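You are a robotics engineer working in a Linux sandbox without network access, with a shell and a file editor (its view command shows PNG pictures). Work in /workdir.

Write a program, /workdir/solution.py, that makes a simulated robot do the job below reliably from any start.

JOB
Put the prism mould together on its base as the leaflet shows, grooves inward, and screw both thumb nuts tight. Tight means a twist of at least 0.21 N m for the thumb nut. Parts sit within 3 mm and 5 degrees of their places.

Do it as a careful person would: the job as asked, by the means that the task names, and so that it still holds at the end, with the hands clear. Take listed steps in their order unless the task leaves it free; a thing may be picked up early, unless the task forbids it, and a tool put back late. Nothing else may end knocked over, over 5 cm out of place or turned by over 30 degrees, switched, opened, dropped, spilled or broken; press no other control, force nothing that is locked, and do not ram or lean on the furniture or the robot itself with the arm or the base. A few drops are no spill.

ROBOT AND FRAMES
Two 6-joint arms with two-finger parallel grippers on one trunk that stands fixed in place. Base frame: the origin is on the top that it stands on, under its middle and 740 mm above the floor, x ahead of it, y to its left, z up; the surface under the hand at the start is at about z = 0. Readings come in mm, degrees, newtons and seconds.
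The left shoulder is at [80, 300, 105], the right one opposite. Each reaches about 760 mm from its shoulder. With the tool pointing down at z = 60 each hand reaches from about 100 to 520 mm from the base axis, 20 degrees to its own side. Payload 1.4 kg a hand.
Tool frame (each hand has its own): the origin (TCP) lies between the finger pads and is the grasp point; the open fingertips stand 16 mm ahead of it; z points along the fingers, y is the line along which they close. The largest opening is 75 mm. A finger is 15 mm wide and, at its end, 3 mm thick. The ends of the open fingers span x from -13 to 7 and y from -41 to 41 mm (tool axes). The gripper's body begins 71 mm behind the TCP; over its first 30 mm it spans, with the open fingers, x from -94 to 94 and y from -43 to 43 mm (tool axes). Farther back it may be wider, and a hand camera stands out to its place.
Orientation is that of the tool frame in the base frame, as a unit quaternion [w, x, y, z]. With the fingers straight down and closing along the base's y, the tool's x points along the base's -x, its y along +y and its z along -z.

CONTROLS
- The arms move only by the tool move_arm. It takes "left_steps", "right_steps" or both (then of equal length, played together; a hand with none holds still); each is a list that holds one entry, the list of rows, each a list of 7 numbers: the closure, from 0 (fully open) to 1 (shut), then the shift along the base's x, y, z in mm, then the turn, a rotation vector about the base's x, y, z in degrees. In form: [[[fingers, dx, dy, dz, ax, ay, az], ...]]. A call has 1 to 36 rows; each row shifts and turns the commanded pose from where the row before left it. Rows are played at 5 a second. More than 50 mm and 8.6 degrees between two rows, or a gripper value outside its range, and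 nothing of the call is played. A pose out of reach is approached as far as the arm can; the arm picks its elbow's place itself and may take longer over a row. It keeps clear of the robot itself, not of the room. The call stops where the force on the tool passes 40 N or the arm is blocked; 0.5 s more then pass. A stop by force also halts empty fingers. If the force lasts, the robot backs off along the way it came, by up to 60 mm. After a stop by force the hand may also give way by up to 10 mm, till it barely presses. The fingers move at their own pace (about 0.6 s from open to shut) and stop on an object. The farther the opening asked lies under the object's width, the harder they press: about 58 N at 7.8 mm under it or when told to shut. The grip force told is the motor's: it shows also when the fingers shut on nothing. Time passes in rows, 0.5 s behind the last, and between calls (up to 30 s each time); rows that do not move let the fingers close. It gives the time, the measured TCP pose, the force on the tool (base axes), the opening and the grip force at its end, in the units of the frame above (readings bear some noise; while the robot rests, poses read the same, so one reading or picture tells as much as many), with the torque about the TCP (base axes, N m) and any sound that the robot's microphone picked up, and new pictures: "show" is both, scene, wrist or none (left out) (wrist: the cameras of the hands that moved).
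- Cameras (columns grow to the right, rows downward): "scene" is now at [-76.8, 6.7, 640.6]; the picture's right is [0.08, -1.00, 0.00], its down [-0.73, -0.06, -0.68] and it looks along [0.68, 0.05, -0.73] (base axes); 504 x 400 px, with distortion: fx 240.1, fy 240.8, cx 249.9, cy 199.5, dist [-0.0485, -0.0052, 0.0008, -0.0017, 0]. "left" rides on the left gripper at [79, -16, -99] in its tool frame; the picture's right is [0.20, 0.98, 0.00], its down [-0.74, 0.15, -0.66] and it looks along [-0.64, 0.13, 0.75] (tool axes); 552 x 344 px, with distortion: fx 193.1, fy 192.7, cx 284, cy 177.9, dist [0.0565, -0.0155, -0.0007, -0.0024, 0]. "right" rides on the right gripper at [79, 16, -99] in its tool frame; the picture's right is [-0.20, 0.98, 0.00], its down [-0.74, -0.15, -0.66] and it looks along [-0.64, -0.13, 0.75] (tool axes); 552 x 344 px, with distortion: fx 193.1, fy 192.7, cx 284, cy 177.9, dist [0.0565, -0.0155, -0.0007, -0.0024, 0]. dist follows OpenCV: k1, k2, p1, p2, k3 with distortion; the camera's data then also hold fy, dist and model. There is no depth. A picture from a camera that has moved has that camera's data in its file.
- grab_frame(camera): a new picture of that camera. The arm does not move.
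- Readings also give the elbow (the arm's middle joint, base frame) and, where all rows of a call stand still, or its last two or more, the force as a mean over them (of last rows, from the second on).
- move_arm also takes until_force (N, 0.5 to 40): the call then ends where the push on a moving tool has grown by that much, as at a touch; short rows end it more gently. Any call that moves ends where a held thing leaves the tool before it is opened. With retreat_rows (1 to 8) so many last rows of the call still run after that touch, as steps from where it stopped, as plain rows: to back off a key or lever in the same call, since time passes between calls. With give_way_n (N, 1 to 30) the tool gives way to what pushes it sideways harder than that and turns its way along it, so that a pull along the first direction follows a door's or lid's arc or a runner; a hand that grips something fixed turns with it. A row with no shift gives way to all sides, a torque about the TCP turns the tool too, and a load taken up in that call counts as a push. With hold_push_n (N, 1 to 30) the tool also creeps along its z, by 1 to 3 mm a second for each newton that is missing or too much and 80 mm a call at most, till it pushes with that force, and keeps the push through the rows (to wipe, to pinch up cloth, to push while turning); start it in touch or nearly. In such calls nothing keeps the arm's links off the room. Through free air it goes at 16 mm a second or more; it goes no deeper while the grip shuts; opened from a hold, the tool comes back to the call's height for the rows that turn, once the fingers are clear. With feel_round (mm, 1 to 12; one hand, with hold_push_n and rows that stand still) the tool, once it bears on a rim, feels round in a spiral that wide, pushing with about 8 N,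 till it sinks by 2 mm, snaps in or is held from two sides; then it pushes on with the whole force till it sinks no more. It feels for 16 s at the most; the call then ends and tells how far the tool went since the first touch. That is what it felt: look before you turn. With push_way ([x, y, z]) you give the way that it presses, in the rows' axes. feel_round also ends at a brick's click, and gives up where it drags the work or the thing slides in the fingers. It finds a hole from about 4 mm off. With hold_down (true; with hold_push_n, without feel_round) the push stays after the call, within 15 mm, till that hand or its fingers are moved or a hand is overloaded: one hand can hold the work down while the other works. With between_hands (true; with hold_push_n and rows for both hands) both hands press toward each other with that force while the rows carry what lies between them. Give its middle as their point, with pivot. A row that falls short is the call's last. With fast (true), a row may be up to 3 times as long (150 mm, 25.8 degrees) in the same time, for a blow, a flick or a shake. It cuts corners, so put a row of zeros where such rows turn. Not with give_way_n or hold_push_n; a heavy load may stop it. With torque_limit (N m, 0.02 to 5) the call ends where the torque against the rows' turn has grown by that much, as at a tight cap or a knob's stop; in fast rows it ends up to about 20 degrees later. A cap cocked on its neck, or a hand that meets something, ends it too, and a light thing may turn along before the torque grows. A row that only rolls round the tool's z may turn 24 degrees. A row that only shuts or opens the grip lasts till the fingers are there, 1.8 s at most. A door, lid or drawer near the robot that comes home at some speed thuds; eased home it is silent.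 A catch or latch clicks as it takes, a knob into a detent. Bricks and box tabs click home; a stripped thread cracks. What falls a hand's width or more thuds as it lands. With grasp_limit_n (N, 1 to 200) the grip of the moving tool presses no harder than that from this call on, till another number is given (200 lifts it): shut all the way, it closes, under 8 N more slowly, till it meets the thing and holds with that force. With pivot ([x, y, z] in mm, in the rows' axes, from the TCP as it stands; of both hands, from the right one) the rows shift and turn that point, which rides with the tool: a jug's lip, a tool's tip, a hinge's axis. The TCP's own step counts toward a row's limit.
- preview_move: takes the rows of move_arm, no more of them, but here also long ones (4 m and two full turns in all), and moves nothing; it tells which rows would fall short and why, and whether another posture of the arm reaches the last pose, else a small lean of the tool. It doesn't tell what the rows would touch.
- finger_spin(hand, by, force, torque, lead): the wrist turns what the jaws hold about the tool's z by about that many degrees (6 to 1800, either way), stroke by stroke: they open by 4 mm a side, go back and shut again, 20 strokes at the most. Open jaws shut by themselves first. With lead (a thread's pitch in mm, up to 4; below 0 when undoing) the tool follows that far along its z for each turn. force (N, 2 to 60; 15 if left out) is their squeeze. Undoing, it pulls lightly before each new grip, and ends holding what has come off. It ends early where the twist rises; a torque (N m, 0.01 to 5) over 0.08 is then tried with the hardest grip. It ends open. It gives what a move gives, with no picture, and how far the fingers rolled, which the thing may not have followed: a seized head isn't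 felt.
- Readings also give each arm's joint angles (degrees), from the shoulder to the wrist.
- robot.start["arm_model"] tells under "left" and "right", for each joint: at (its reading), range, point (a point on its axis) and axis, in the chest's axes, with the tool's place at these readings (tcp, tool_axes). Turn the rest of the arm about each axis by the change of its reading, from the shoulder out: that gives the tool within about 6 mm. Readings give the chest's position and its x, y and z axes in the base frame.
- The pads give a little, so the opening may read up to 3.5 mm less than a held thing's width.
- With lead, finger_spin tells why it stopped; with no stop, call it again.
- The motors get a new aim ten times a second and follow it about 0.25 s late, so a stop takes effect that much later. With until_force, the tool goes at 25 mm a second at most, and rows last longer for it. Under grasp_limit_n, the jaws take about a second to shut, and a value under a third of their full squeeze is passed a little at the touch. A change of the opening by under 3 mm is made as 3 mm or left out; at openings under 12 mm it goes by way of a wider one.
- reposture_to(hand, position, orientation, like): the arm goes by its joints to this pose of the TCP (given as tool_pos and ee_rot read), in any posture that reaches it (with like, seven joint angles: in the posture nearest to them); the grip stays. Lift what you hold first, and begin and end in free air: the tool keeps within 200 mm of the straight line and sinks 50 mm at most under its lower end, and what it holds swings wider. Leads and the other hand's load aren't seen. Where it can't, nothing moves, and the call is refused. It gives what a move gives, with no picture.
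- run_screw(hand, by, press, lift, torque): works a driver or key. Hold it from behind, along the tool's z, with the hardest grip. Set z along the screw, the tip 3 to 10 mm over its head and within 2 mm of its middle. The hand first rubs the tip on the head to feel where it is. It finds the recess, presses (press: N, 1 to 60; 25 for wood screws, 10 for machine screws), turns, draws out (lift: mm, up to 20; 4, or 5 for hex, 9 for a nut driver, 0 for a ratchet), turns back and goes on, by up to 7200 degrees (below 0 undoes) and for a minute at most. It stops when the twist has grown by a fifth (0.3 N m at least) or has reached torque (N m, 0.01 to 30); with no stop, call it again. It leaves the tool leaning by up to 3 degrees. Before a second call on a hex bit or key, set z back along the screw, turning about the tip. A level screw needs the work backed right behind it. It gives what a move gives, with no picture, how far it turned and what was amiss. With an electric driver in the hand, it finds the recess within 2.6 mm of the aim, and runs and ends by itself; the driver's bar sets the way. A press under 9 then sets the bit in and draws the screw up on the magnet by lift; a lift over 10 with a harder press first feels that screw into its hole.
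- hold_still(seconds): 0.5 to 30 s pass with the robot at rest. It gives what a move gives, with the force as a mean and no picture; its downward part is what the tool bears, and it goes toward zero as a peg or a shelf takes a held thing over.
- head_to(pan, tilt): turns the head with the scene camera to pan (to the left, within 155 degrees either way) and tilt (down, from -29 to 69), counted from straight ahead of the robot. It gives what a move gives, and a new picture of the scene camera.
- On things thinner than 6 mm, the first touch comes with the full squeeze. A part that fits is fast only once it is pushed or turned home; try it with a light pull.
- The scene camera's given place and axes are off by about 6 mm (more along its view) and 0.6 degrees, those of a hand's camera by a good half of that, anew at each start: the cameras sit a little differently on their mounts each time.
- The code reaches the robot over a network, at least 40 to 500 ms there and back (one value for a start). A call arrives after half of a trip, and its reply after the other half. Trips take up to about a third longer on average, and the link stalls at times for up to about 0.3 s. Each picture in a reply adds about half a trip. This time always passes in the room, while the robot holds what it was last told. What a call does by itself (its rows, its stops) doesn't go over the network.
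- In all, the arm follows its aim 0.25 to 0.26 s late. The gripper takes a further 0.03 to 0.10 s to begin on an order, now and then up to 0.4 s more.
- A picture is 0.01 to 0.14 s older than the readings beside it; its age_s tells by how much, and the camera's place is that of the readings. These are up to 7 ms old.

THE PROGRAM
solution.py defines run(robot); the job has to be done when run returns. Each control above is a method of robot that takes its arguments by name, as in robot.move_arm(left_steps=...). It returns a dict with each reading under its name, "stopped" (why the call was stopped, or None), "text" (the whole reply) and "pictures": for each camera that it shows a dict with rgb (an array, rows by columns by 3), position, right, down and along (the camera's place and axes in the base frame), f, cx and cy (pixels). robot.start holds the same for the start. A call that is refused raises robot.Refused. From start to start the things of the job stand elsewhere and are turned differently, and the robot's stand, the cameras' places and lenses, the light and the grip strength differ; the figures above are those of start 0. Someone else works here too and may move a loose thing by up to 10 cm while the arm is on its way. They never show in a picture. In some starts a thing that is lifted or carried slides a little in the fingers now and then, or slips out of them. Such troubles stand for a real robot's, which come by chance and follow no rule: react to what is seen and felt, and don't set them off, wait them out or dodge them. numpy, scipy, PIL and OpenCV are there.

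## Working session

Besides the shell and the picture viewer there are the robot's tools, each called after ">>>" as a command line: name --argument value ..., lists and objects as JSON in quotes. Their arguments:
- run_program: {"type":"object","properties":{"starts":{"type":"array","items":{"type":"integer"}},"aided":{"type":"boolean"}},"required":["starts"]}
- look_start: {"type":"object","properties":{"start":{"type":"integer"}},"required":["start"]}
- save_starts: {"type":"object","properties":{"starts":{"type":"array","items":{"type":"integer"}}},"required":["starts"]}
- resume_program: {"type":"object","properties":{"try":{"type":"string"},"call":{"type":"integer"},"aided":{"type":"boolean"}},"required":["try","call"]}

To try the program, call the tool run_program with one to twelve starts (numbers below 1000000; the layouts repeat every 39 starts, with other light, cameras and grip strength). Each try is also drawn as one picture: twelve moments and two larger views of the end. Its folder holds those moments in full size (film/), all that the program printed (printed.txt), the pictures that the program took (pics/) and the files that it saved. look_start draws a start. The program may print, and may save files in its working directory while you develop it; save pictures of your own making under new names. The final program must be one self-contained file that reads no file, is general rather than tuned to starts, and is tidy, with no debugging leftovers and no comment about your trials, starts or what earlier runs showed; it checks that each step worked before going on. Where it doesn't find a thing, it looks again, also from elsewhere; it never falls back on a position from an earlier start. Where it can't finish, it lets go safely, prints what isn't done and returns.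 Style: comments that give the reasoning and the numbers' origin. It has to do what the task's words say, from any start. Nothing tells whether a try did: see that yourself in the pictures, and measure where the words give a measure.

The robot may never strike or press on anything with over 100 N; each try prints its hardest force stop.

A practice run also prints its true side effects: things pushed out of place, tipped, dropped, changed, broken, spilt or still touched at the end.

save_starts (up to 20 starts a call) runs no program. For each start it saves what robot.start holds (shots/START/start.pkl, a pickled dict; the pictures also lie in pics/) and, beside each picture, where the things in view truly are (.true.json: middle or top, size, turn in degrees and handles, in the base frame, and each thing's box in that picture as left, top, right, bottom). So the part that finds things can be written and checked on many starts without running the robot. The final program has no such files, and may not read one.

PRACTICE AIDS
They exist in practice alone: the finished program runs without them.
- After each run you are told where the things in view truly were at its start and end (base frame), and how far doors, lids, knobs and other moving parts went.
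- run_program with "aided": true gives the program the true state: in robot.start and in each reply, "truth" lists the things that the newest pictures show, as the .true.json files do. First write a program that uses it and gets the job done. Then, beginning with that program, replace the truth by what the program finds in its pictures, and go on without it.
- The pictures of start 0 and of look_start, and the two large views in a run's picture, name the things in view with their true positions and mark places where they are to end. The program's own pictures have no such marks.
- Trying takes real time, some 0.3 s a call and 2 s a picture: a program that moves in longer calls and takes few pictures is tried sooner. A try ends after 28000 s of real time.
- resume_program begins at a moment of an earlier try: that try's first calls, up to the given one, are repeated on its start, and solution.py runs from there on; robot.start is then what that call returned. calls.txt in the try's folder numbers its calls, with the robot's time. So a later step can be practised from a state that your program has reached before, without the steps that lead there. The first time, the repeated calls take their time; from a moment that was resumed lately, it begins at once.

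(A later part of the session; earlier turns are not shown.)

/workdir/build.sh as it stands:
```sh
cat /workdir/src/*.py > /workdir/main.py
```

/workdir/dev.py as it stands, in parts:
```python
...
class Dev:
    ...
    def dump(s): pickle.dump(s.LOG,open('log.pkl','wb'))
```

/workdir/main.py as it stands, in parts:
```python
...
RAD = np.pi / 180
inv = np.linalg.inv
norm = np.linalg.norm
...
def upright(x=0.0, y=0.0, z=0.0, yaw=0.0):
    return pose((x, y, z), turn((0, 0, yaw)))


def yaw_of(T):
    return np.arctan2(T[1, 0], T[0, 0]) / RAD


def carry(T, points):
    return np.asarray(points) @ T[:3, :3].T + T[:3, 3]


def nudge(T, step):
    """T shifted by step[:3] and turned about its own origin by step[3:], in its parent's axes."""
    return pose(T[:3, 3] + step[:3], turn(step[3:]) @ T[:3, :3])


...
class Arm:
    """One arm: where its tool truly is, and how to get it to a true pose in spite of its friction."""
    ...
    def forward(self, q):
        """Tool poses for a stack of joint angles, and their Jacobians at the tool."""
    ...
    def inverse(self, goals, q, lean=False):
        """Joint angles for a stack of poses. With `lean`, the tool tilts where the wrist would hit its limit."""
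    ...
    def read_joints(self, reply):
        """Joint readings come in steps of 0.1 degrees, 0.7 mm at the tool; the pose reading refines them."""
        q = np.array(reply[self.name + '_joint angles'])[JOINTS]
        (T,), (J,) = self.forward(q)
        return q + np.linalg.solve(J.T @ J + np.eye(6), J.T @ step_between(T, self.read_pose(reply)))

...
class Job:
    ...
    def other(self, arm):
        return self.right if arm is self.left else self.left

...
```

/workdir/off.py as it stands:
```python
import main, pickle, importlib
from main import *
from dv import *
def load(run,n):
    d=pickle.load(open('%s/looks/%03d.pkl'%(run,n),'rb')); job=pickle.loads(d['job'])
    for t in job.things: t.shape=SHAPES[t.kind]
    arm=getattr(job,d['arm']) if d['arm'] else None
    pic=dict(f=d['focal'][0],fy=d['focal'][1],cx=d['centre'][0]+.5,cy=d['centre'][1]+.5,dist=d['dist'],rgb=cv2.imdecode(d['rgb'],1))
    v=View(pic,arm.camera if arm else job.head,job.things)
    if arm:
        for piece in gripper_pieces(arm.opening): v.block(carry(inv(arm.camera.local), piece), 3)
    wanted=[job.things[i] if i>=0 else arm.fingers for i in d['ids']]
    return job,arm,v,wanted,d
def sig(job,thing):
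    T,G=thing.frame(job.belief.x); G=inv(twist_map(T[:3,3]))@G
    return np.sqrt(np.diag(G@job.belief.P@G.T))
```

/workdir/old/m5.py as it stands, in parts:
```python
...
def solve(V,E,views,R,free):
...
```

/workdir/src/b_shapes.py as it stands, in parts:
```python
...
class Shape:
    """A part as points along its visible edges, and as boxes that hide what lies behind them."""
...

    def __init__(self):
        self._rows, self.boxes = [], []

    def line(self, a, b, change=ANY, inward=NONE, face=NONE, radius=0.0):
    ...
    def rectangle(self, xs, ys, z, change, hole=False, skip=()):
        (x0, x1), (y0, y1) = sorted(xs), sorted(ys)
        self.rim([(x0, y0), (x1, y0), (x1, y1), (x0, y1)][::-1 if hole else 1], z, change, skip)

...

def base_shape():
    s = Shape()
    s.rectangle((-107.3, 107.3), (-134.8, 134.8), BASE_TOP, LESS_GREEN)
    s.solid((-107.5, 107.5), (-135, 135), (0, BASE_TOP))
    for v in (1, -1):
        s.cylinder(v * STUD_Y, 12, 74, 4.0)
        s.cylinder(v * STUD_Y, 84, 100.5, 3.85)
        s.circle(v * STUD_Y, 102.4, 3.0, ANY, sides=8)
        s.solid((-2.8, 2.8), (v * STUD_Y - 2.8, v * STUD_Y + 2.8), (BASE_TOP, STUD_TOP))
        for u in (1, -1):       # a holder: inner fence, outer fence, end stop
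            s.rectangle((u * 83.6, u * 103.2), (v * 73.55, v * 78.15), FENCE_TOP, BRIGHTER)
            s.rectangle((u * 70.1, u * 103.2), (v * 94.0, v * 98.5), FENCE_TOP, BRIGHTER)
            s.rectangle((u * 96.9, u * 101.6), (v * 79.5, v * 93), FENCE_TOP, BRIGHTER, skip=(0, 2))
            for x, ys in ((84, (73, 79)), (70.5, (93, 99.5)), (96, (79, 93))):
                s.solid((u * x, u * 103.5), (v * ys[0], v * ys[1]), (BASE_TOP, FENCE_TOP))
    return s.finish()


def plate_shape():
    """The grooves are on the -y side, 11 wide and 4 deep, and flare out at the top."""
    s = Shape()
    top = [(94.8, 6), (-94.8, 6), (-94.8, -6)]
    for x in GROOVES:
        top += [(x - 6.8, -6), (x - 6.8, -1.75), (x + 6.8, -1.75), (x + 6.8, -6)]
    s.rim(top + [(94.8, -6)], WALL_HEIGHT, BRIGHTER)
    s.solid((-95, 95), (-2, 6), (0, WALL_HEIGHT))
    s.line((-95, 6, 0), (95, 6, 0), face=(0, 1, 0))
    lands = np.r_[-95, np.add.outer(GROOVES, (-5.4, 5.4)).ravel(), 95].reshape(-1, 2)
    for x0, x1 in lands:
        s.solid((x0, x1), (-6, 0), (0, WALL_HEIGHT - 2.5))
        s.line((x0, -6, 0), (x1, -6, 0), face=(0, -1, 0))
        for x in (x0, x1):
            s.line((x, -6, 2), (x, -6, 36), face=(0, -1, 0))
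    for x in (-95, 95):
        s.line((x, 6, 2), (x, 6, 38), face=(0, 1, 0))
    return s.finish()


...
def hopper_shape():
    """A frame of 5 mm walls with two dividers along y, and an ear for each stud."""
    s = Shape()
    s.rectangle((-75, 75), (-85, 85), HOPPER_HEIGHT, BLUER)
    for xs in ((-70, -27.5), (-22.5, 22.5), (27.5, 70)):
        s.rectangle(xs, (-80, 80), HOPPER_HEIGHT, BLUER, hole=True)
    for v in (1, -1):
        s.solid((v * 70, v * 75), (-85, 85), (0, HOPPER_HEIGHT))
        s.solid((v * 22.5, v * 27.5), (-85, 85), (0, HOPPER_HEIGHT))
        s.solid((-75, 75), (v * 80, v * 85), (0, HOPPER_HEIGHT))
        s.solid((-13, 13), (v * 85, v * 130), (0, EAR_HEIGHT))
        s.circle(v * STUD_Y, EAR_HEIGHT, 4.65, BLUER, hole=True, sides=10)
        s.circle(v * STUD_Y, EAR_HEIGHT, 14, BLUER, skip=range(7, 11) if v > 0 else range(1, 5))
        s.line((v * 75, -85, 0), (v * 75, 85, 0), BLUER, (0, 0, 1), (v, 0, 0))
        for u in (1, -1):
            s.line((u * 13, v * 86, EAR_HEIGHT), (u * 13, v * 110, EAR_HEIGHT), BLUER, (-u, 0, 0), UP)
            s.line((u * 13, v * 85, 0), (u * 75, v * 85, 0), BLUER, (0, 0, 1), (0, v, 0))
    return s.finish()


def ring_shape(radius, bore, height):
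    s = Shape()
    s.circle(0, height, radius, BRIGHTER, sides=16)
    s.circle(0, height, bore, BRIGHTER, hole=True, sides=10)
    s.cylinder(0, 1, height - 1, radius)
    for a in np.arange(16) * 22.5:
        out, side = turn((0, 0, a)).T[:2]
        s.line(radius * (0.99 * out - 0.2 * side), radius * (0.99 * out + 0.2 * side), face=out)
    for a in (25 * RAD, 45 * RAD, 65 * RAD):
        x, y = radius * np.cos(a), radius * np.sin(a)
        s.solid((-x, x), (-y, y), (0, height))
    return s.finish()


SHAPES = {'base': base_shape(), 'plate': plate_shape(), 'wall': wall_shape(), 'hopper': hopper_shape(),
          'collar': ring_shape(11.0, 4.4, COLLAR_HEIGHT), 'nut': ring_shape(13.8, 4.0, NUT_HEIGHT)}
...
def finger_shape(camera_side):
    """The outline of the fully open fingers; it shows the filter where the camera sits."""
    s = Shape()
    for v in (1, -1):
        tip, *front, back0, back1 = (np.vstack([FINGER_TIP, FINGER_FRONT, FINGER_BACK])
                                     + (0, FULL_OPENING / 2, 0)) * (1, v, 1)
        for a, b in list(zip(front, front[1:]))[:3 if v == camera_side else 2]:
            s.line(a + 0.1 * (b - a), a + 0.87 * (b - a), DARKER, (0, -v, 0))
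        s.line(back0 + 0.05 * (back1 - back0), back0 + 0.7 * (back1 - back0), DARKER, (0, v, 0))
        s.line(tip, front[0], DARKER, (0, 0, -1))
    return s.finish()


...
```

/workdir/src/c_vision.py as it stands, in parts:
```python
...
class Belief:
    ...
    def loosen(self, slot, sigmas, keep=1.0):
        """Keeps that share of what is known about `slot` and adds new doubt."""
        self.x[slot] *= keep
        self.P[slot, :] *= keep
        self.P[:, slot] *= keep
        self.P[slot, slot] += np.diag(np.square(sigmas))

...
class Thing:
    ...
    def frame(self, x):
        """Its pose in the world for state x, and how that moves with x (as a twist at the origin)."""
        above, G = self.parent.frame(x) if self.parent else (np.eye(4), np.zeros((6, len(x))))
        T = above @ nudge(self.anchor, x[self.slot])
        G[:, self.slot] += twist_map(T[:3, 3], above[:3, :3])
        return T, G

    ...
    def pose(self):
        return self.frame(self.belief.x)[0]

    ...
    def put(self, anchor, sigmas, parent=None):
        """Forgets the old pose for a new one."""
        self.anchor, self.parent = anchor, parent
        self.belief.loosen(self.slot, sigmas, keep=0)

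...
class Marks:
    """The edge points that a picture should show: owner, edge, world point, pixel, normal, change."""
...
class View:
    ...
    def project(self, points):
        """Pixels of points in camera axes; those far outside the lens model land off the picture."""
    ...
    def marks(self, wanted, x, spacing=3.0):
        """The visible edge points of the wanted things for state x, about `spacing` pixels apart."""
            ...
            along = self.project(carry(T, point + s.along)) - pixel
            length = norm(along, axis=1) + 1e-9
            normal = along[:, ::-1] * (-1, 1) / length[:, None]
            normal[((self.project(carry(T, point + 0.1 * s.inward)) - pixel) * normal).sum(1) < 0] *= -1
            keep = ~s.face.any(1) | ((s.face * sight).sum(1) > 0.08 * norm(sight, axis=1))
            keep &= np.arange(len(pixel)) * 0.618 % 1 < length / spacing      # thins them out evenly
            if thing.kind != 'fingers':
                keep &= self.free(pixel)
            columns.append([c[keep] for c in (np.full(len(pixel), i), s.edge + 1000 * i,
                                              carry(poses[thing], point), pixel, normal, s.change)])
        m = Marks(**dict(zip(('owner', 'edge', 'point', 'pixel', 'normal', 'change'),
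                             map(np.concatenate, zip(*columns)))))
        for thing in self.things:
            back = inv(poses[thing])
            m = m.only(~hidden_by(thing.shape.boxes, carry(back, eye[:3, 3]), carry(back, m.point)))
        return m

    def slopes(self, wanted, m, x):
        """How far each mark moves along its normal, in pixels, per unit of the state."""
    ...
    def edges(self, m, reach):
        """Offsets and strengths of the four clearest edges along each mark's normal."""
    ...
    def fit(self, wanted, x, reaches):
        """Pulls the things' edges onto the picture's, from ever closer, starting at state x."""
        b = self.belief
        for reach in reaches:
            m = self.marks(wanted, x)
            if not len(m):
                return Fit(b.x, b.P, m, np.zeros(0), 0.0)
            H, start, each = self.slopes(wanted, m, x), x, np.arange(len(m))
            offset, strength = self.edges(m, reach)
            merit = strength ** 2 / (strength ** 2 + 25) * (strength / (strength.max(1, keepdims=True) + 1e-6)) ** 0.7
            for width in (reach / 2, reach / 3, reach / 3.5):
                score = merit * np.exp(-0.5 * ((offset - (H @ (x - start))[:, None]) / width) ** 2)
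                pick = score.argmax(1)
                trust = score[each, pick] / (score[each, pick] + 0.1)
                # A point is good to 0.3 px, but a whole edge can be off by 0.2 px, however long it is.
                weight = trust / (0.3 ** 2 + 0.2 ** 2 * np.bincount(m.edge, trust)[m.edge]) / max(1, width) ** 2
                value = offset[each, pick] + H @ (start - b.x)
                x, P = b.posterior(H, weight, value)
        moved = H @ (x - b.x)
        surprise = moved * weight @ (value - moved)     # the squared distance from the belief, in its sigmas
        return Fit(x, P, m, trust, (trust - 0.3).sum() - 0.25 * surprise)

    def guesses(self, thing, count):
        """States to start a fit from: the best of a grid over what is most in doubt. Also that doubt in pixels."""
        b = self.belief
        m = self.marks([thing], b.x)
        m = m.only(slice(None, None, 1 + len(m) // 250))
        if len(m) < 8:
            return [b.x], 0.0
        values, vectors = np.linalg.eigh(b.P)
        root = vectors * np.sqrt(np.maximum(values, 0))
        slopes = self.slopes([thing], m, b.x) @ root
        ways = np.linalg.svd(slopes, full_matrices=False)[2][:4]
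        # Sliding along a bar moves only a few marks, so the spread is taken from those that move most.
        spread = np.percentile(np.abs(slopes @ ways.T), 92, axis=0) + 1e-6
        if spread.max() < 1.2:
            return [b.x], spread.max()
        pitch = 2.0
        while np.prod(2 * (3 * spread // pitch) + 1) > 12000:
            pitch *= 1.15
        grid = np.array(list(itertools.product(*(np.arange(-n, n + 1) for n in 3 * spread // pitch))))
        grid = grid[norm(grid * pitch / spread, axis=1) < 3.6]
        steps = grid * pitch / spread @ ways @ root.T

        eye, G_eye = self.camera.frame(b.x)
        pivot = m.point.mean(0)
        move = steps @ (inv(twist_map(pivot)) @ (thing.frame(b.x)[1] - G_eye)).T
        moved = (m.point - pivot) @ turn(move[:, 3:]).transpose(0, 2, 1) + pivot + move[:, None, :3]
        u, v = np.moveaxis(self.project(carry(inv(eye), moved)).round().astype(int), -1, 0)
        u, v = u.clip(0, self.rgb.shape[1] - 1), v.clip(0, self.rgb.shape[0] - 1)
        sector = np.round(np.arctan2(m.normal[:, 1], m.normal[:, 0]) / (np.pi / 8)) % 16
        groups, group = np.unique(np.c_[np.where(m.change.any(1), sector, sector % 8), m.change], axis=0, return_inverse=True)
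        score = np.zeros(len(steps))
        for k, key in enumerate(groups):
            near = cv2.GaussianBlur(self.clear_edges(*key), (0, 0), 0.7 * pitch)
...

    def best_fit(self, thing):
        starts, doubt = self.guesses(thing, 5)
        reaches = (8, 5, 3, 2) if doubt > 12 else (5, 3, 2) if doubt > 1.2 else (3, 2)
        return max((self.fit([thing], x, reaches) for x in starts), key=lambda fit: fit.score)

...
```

```bash
cd /workdir && cat > t9.py <<'E'
from off import *
import sys,glob
np.set_printoptions(precision=2,suppress=True,linewidth=220)
D=[]
for run in sys.argv[1:]:
    log=pickle.load(open(run+'/log.pkl','rb'))
    snaps={}
    for f in sorted(glob.glob(run+'/looks/[0-9]*.pkl')):
        d=pickle.load(open(f,'rb')); snaps[d['call']]=pickle.loads(d['job'])
    calls=sorted(snaps)
    for name in('left','right'):
        aim=None
        for i,(k,kw,r) in enumerate(log):
            if aim is not None and name+'_steps' in kw:
                rows=np.array(kw[name+'_steps'][0]); Ts=[arm.forward(aim)[0][0]]
                for row in rows: Ts.append(nudge(Ts[-1],row[1:]))
                qs=[aim]
                for T in Ts[1:]: qs.append(arm.inverse(T[None],qs[-1])[0])
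                qs=np.array(qs); q=arm.read_joints(r)
                nxt=getattr(snaps[min([c for c in calls if c>=i+1] or [calls[-1]])],name); prv=arm
                held=nxt.held if r[name+'_grip_force']>20 else None
                if not rows[-1,1:].any() and (held or r[name+'_grip_force']<20):
                    (T,),(J,)=arm.forward(q); lev=np.zeros(6)
                    if held:
                        c=T[:3,:3]@carry(held.local,(0,0,20)); lev=(J[:3]+np.cross(J[3:].T,c).T*RAD)[2]/RAD/1000
                    own=(J[:3]+np.cross(J[3:].T,T[:3,:3]@(-40,0,-110)).T*RAD)[2]/RAD/1000
                    for j in range(6):
                        d=np.diff(qs[:,j]); nz=np.flatnonzero(np.abs(d)>0.01)
                        if not len(nz): continue
                        h=np.sign(d[nz[-1]]); k0=nz[-1]
                        while k0>0 and d[k0-1]*h>-0.01: k0-=1
                        if (qs[-1,j]-qs[k0,j])*h>(4.5 if k0 else 0) and (k0 or (q[j]-rd[j])*h>1.2):
                            D.append((name,j,held.kind if held else '',h,qs[-1,j]-(q[j]+Arm.FLEX[j]*(q[j]-qs[-1,j])),lev[j],own[j],T[2,3],r[name+'_force'][2],run))
                aim,rd=qs[-1],q
            if i+1 in snaps: arm=getattr(snaps[i+1],name); aim,rd=arm.aim,arm.reading
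pickle.dump(D,open('v/D.pkl','wb'))
for name in('left','right'):
  for j in range(6):
    E=[d for d in D if d[0]==name and d[1]==j]
    A=np.array([[1,d[3],d[5]*(d[2]=='plate'),d[5]*(d[2]=='wall'),d[5]*(d[2]=='hopper'),d[3]*(d[2]!=''),d[3]*(abs(d[6])-np.mean([abs(e[6]) for e in E]))] for d in E]); y=np.array([d[4] for d in E]); w=np.ones(len(y))
    for it in range(8):
        x=np.linalg.solve((A.T*w)@A+np.diag([0,0,1e-6,1e-6,1e-6,.1,1e-3]),(A.T*w)@y); w=1/(1+((A@x-y)/.2)**2)
    print(name,j,len(y),x,'mad',np.median(abs(A@x-y)).round(2),'p90',np.percentile(abs(A@x-y),90).round(2))
E
python t9.py runs/008_start0 runs/009_start0
```

```text
left 0 19 [ 0.    0.54  0.    0.    0.   -0.08  0.  ] mad 0.11 p90 0.46
left 1 27 [-0.23  1.15  5.32  3.74  0.    0.28  4.52] mad 0.1 p90 0.33
left 2 62 [-0.27  1.14  3.97  3.59  0.    0.06  1.77] mad 0.18 p90 0.48
left 3 60 [  0.07   0.75  57.71 -10.17   0.    -0.1    1.54] mad 0.13 p90 0.42
left 4 9 [ 0.02  0.84  0.   -3.13  0.   -0.   -0.15] mad 0.02 p90 0.29
left 5 18 [ -0.09   0.71 -17.21   8.53   0.    -0.07   0.  ] mad 0.11 p90 0.26
right 0 9 [-0.12  0.57  0.    0.    0.    0.08  0.  ] mad 0.13 p90 0.26
right 1 15 [-0.17  1.2   4.59  0.    4.64  0.02  5.32] mad 0.06 p90 0.23
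right 2 35 [-0.    1.    5.26  0.    0.96  0.2  -4.52] mad 0.14 p90 0.55
right 3 33 [-0.2   0.91 46.05  0.   35.74  0.04  2.07] mad 0.17 p90 0.58
right 4 10 [-0.02 -0.   56.48  0.   94.06  0.4   2.05] mad 0.24 p90 0.54
right 5 8 [ -0.04   0.55   0.25   0.   -34.55  -0.     0.  ] mad 0.06 p90 0.24
```

```bash
cd /workdir && cat > z.py <<'E'
import sys,pickle,cv2,numpy as np
run=sys.argv[1]; ims=[]
for a in sys.argv[2:]:
    n,x,y=map(int,a.split(','))
    im=cv2.imdecode(pickle.load(open('%s/looks/%03d.pkl'%(run,n),'rb'))['rgb'],1)[...,::-1]
    x=min(max(x,60),im.shape[1]-60); y=min(max(y,60),im.shape[0]-60)
    ims.append(cv2.resize(im[y-60:y+60,x-60:x+60],None,fx=5,fy=5,interpolation=cv2.INTER_CUBIC))
while len(ims)%3: ims.append(ims[0]*0)
cv2.imwrite('v/a.png',np.vstack([np.hstack(ims[i:i+3]) for i in range(0,len(ims),3)]))
E
python z.py runs/009_start0 4,440,70 34,315,80 61,315,80 63,350,80 47,300,70 14,260,100
```

```text
(no output)
```

View /workdir/v/a.png

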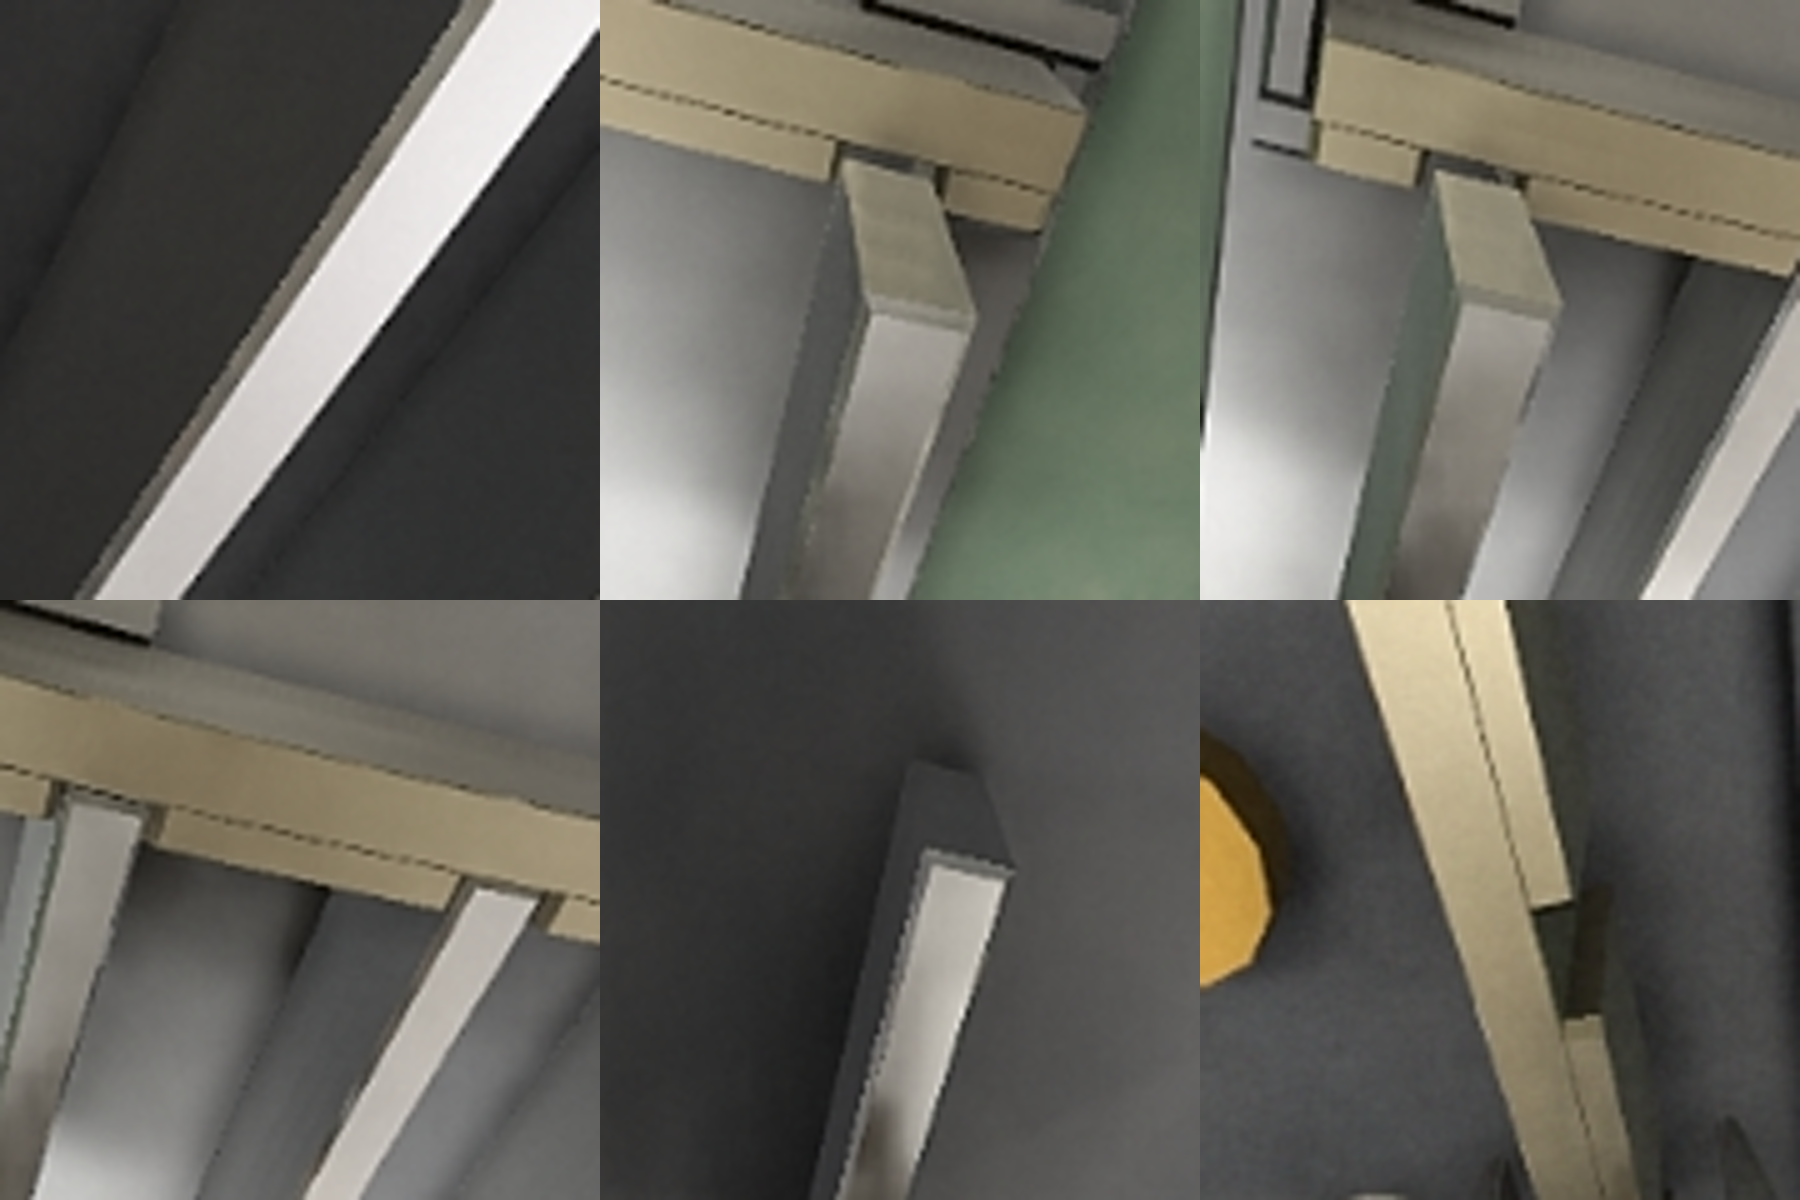

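```bash
cd /workdir && python - <<'E'
def sub(f,a,b):
    s=open(f).read(); assert s.count(a)==1,(f,a,s.count(a)); open(f,'w').write(s.replace(a,b))
f='src/b_shapes.py'
sub(f,'''    def __init__(self):
        self._rows, self.boxes = [], []
''','''    def __init__(self, slack):
        self._rows, self.boxes = [], []
        self.slack = slack      # how far its edges may seem off, as their chamfers catch the light
''')
sub(f,'''def base_shape():
    s = Shape()''','''def base_shape():
    s = Shape(0.2)''')
sub(f,'''flare out at the top."""
    s = Shape()''','''flare out at the top."""
    s = Shape(0.15)''')
sub(f,'''    s = Shape()
    s.rectangle((-82.9, 82.9), (-4.85, 4.85)''','''    s = Shape(0.35)
    s.rectangle((-82.7, 82.7), (-4.3, 4.3)''')
sub(f,'''for each stud."""
    s = Shape()''','''for each stud."""
    s = Shape(0.12)''')
sub(f,'''height):
    s = Shape()''','''height):
    s = Shape(0.15)''')
sub(f,'''camera sits."""
    s = Shape()''','''camera sits."""
    s = Shape(0.0)''')
f='src/c_vision.py'
sub(f,'''            columns.append([c[keep] for c in (np.full(len(pixel), i), s.edge + 1000 * i,
                                              carry(poses[thing], point), pixel, normal, s.change)])
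        m = Marks(**dict(zip(('owner', 'edge', 'point', 'pixel', 'normal', 'change'),''','''            # Edges against the floor have shadows and mirror images beside them.
            slack = np.hypot(0.2, (s.slack + 0.25 * ~s.change.any(1) * (s.radius == 0)) * self.focal[0] / norm(sight, axis=1))
            columns.append([c[keep] for c in (np.full(len(pixel), i), s.edge + 1000 * i,
                                              carry(poses[thing], point), pixel, normal, s.change, slack)])
        m = Marks(**dict(zip(('owner', 'edge', 'point', 'pixel', 'normal', 'change', 'slack'),''')
sub(f,'''                # A point is good to 0.3 px, but a whole edge can be off by 0.2 px, however long it is.
                weight = trust / (0.3 ** 2 + 0.2 ** 2 * np.bincount(m.edge, trust)[m.edge]) / max(1, width) ** 2''',
'''                # A point is good to 0.3 px, but a whole edge can be off by its slack, however long it is.
                weight = trust / (0.3 ** 2 + m.slack ** 2 * np.bincount(m.edge, trust)[m.edge]) / max(1, width) ** 2''')
s=open(f).read()
s=s.replace('''    def guesses(self, thing, count):''','''    def guesses(self, group, count):''')
s=s.replace("m = self.marks([thing], b.x)\n        m = m.only","m = self.marks(group, b.x)\n        m = m.only")
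s=s.replace("slopes = self.slopes([thing], m, b.x) @ root","slopes = self.slopes(group, m, b.x) @ root")
s=s.replace("(thing.frame(b.x)[1] - G_eye)).T","(group[0].frame(b.x)[1] - G_eye)).T")
a=s.index("    def best_fit(")
s=s[:a]+'''    def best_fit(self, group):
        starts, doubt = self.guesses(group, 5)
        reaches = (8, 5, 3, 2) if doubt > 12 else (5, 3, 2) if doubt > 1.2 else (3, 2)
        return max((self.fit(group, x, reaches) for x in starts), key=lambda fit: fit.score)

    def correct(self, groups, jolts=(), enough=0.45):
        """Corrects the belief by the groups of things whose edges are found; gives the things in these.

        A group moves with its first thing. `jolts` tells, for such things as may have been pushed or
        have slid, by how much that might be.
        """
        b, found = self.belief, []
        x, P = b.x.copy(), b.P.copy()
        # Which edge is which gets settled group by group, best seen first; then all count together.
        for group in sorted(groups, key=lambda g: -len(self.marks(g, x)) * (1 + 3 * (g[0].kind == 'base'))):
            first = group[0]
            fit, jolt = self.best_fit(group), np.zeros(6)
            if first in jolts:
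                calm = b.P.copy()
                b.loosen(first.slot, jolts[first])
                other, b.P = self.best_fit(group), calm
                if other.score > fit.score + 3 + 0.02 * len(fit.marks):
                    print('      jolt', first.kind, other.x[first.slot] - b.x[first.slot], round(fit.score, 1), round(other.score, 1))
                    fit, jolt = other, jolts[first]
            for i, thing in enumerate(group):
                trust = fit.trust[fit.marks.owner == i]
                thing.marks, thing.match = len(trust), trust.sum() / max(len(trust), 1)
            if len(fit.marks) >= 12 and fit.trust.mean() > enough:
                found += group
                b.x, b.P = fit.x.copy(), fit.P.copy()
                P[first.slot, first.slot] += np.diag(np.square(jolt))
        start, b.x, b.P = b.x, x, P
        if found:
            b.x, b.P = self.fit(found, start, (2.5, 2))[:2]
        return found
'''
open(f,'w').write(s)
E
sh build.sh; cat > t10.py <<'E'
"""edge residuals (mm, + = seen inward of model)"""
from off import *
import sys,glob,collections
R=collections.defaultdict(list)
for run,ns in [('runs/009_start0',list(range(0,69)))]:
  for n in ns:
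    job,arm,v,wanted,d=load(run,n); b=job.belief
    b.loosen(arm.wander,[.15]*6); b.loosen(arm.shift,[1,1,2])
    for t in job.things:
        if t.parent is job.base: 
            T=t.local; t.put(upright(T[0,3],T[1,3],10,yaw_of(T)),(.7,.7,.01,.05,.05,.3),job.base)
        elif t.parent is arm: b.loosen(t.slot,(1,.2,1,.2,.5,.2))
        elif t.kind!='base': b.loosen(t.slot,(1,1,0,0,0,.5))
    mould=[t for t in wanted if job.base in(t,t.parent)]
    f=v.correct(([mould] if mould else [])+[[t] for t in wanted if t not in mould])
    if not f: continue
    m=v.marks(f,b.x); o,s=v.edges(m,2.5); k=(s*np.exp(-.5*(o/1.5)**2)).argmax(1); o=o[np.arange(len(m)),k]; s=s[np.arange(len(m)),k]
    sc=norm(m.point-arm.camera.pose[:3,3],axis=1)/v.focal[0]
    for e in np.unique(m.edge):
        i=(m.edge==e)&(s>6); t=f[e//1000]
        if i.sum()>=2 and t.kind!='fingers' and sc[i].mean()<1.1:
            S=t.shape; j=np.flatnonzero(S.edge==e%1000)
            sign=1
            if not S.inward[j[0]].any():
                c=v.project(carry(inv(arm.camera.pose)@t.pose,(0,0,20) if t.kind!='base' else S.point[j[0]])); sign=np.sign(((c-m.pixel[i])*m.normal[i]).sum(1)) if t.kind!='base' else np.sign(((v.project(carry(inv(arm.camera.pose)@t.pose,S.point[j].mean(0)))-m.pixel[i])*m.normal[i]).sum(1))
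            R[t.kind,e%1000].append(np.median(o[i]*sc[i]*sign))
for (k,e),r in sorted(R.items()):
    S=SHAPES[k]; j=np.flatnonzero(S.edge==e)
    if len(r)>=(6 if k not in('hopper',) else 4) and (abs(np.median(r))>0.17 or k=='wall'): print(k,e,S.point[j].mean(0).round(1),'dir',(S.along[j[0]]/2).round(0),'n',len(r),'med %.2f sd %.2f'%(np.median(r),np.std(r)))
E
python t10.py
```

```text
Traceback (most recent call last):
  File "/workdir/t10.py", line 15, in <module>
    f=v.correct(([mould] if mould else [])+[[t] for t in wanted if t not in mould])
  File "/workdir/main.py", line 558, in correct
    for group in sorted(groups, key=lambda g: -len(self.marks(g, x)) * (1 + 3 * (g[0].kind == 'base'))):
                 ~~~~~~^^^^^^^^^^^^^^^^^^^^^^^^^^^^^^^^^^^^^^^^^^^^^^^^^^^^^^^^^^^^^^^^^^^^^^^^^^^^^^^^
  File "/workdir/main.py", line 558, in <lambda>
    for group in sorted(groups, key=lambda g: -len(self.marks(g, x)) * (1 + 3 * (g[0].kind == 'base'))):
                                                   ~~~~~~~~~~^^^^^^
  File "/workdir/main.py", line 437, in marks
    slack = np.hypot(0.2, (s.slack + 0.25 * ~s.change.any(1) * (s.radius == 0)) * self.focal[0] / norm(sight, axis=1))
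                           ^^^^^^^
AttributeError: 'Shape' object has no attribute 'slack'
```

```bash
cd /workdir && python - <<'E'
s=open('off.py').read()
s=s.replace("    arm=getattr","    for a in job.arms: a.fingers.shape.slack=0\n    arm=getattr")
open('off.py','w').write(s)
E
python t10.py
```

```text
base 0 [   0.  -134.8   10. ] dir [1. 0. 0.] n 13 med 0.50 sd 0.04
base 2 [ -0.  134.8  10. ] dir [-1.  0.  0.] n 6 med 0.54 sd 0.07
base 20 [86.6 94.  20. ] dir [1. 0. 0.] n 13 med -0.25 sd 0.13
base 36 [   0. -118.   43.] dir [0. 0. 1.] n 13 med 0.24 sd 0.06
collar 0 [10.7  2.1 24. ] dir [-0.  1.  0.] n 15 med -0.21 sd 0.13
collar 2 [ 6.1  9.1 24. ] dir [-1.  1.  0.] n 16 med -0.19 sd 0.06
collar 5 [-6.1  9.1 24. ] dir [-1. -1.  0.] n 9 med -0.19 sd 0.09
collar 8 [-10.7  -2.1  24. ] dir [ 0. -1.  0.] n 14 med -0.22 sd 0.08
collar 9 [-9.1 -6.1 24. ] dir [ 1. -1.  0.] n 15 med -0.20 sd 0.07
collar 10 [-6.1 -9.1 24. ] dir [ 1. -1.  0.] n 11 med -0.25 sd 0.06
collar 11 [ -2.1 -10.7  24. ] dir [ 1. -0.  0.] n 16 med -0.34 sd 0.17
hopper 4 [-48.8  80.   28. ] dir [1. 0. 0.] n 5 med 0.40 sd 0.07
hopper 8 [-0. 80. 28.] dir [1. 0. 0.] n 5 med 0.26 sd 0.06
hopper 9 [22.5  0.  28. ] dir [ 0. -1.  0.] n 5 med 0.18 sd 0.10
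hopper 12 [48.7 80.  28. ] dir [1. 0. 0.] n 4 med 0.23 sd 0.05
hopper 13 [70.  0. 28.] dir [ 0. -1.  0.] n 5 med 0.39 sd 0.09
hopper 38 [-44.  85.   0.] dir [-1.  0.  0.] n 5 med 0.30 sd 0.04
nut 9 [-11.4  -7.6  16. ] dir [ 1. -1.  0.] n 8 med -0.22 sd 0.14
nut 10 [ -7.6 -11.4  16. ] dir [ 1. -1.  0.] n 8 med -0.22 sd 0.09
nut 13 [  7.6 -11.4  16. ] dir [1. 1. 0.] n 8 med -0.19 sd 0.09
nut 14 [11.4 -7.6 16. ] dir [1. 1. 0.] n 8 med -0.24 sd 0.14
nut 27 [0. 0. 8.] dir [0. 0. 1.] n 8 med 0.45 sd 0.29
plate 0 [-0.  6. 40.] dir [-1.  0.  0.] n 46 med 0.21 sd 0.20
plate 3 [-81.8  -3.9  40. ] dir [0. 1. 0.] n 11 med 0.26 sd 0.27
plate 17 [81.8 -3.9 40. ] dir [ 0. -1.  0.] n 17 med 0.31 sd 0.16
plate 31 [30.4 -6.  19. ] dir [0. 0. 1.] n 16 med -0.19 sd 0.15
plate 37 [95.  6. 20.] dir [0. 0. 1.] n 13 med -0.28 sd 0.10
wall 0 [-0.  -4.3 40. ] dir [1. 0. 0.] n 89 med 0.13 sd 0.47
wall 1 [82.7  0.  40. ] dir [0. 1. 0.] n 16 med -0.00 sd 0.31
wall 2 [ 0.   4.3 40. ] dir [-1.  0.  0.] n 87 med 0.06 sd 0.23
wall 3 [-82.7   0.   40. ] dir [ 0. -1.  0.] n 59 med 0.04 sd 0.18
wall 5 [83.5  0.   0. ] dir [0. 1. 0.] n 10 med -0.08 sd 0.13
wall 6 [-0. -5.  0.] dir [1. 0. 0.] n 52 med 0.04 sd 0.28
wall 7 [-83.5   0.    0. ] dir [0. 1. 0.] n 24 med -0.27 sd 0.54
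wall 8 [-83.5  -5.   20. ] dir [0. 0. 1.] n 20 med 0.36 sd 0.35
wall 9 [-83.5   5.   20. ] dir [0. 0. 1.] n 24 med -0.16 sd 0.24
wall 10 [83.5 -5.  20. ] dir [0. 0. 1.] n 14 med -0.08 sd 0.45
wall 11 [83.5  5.  20. ] dir [0. 0. 1.] n 11 med 0.03 sd 0.59
```

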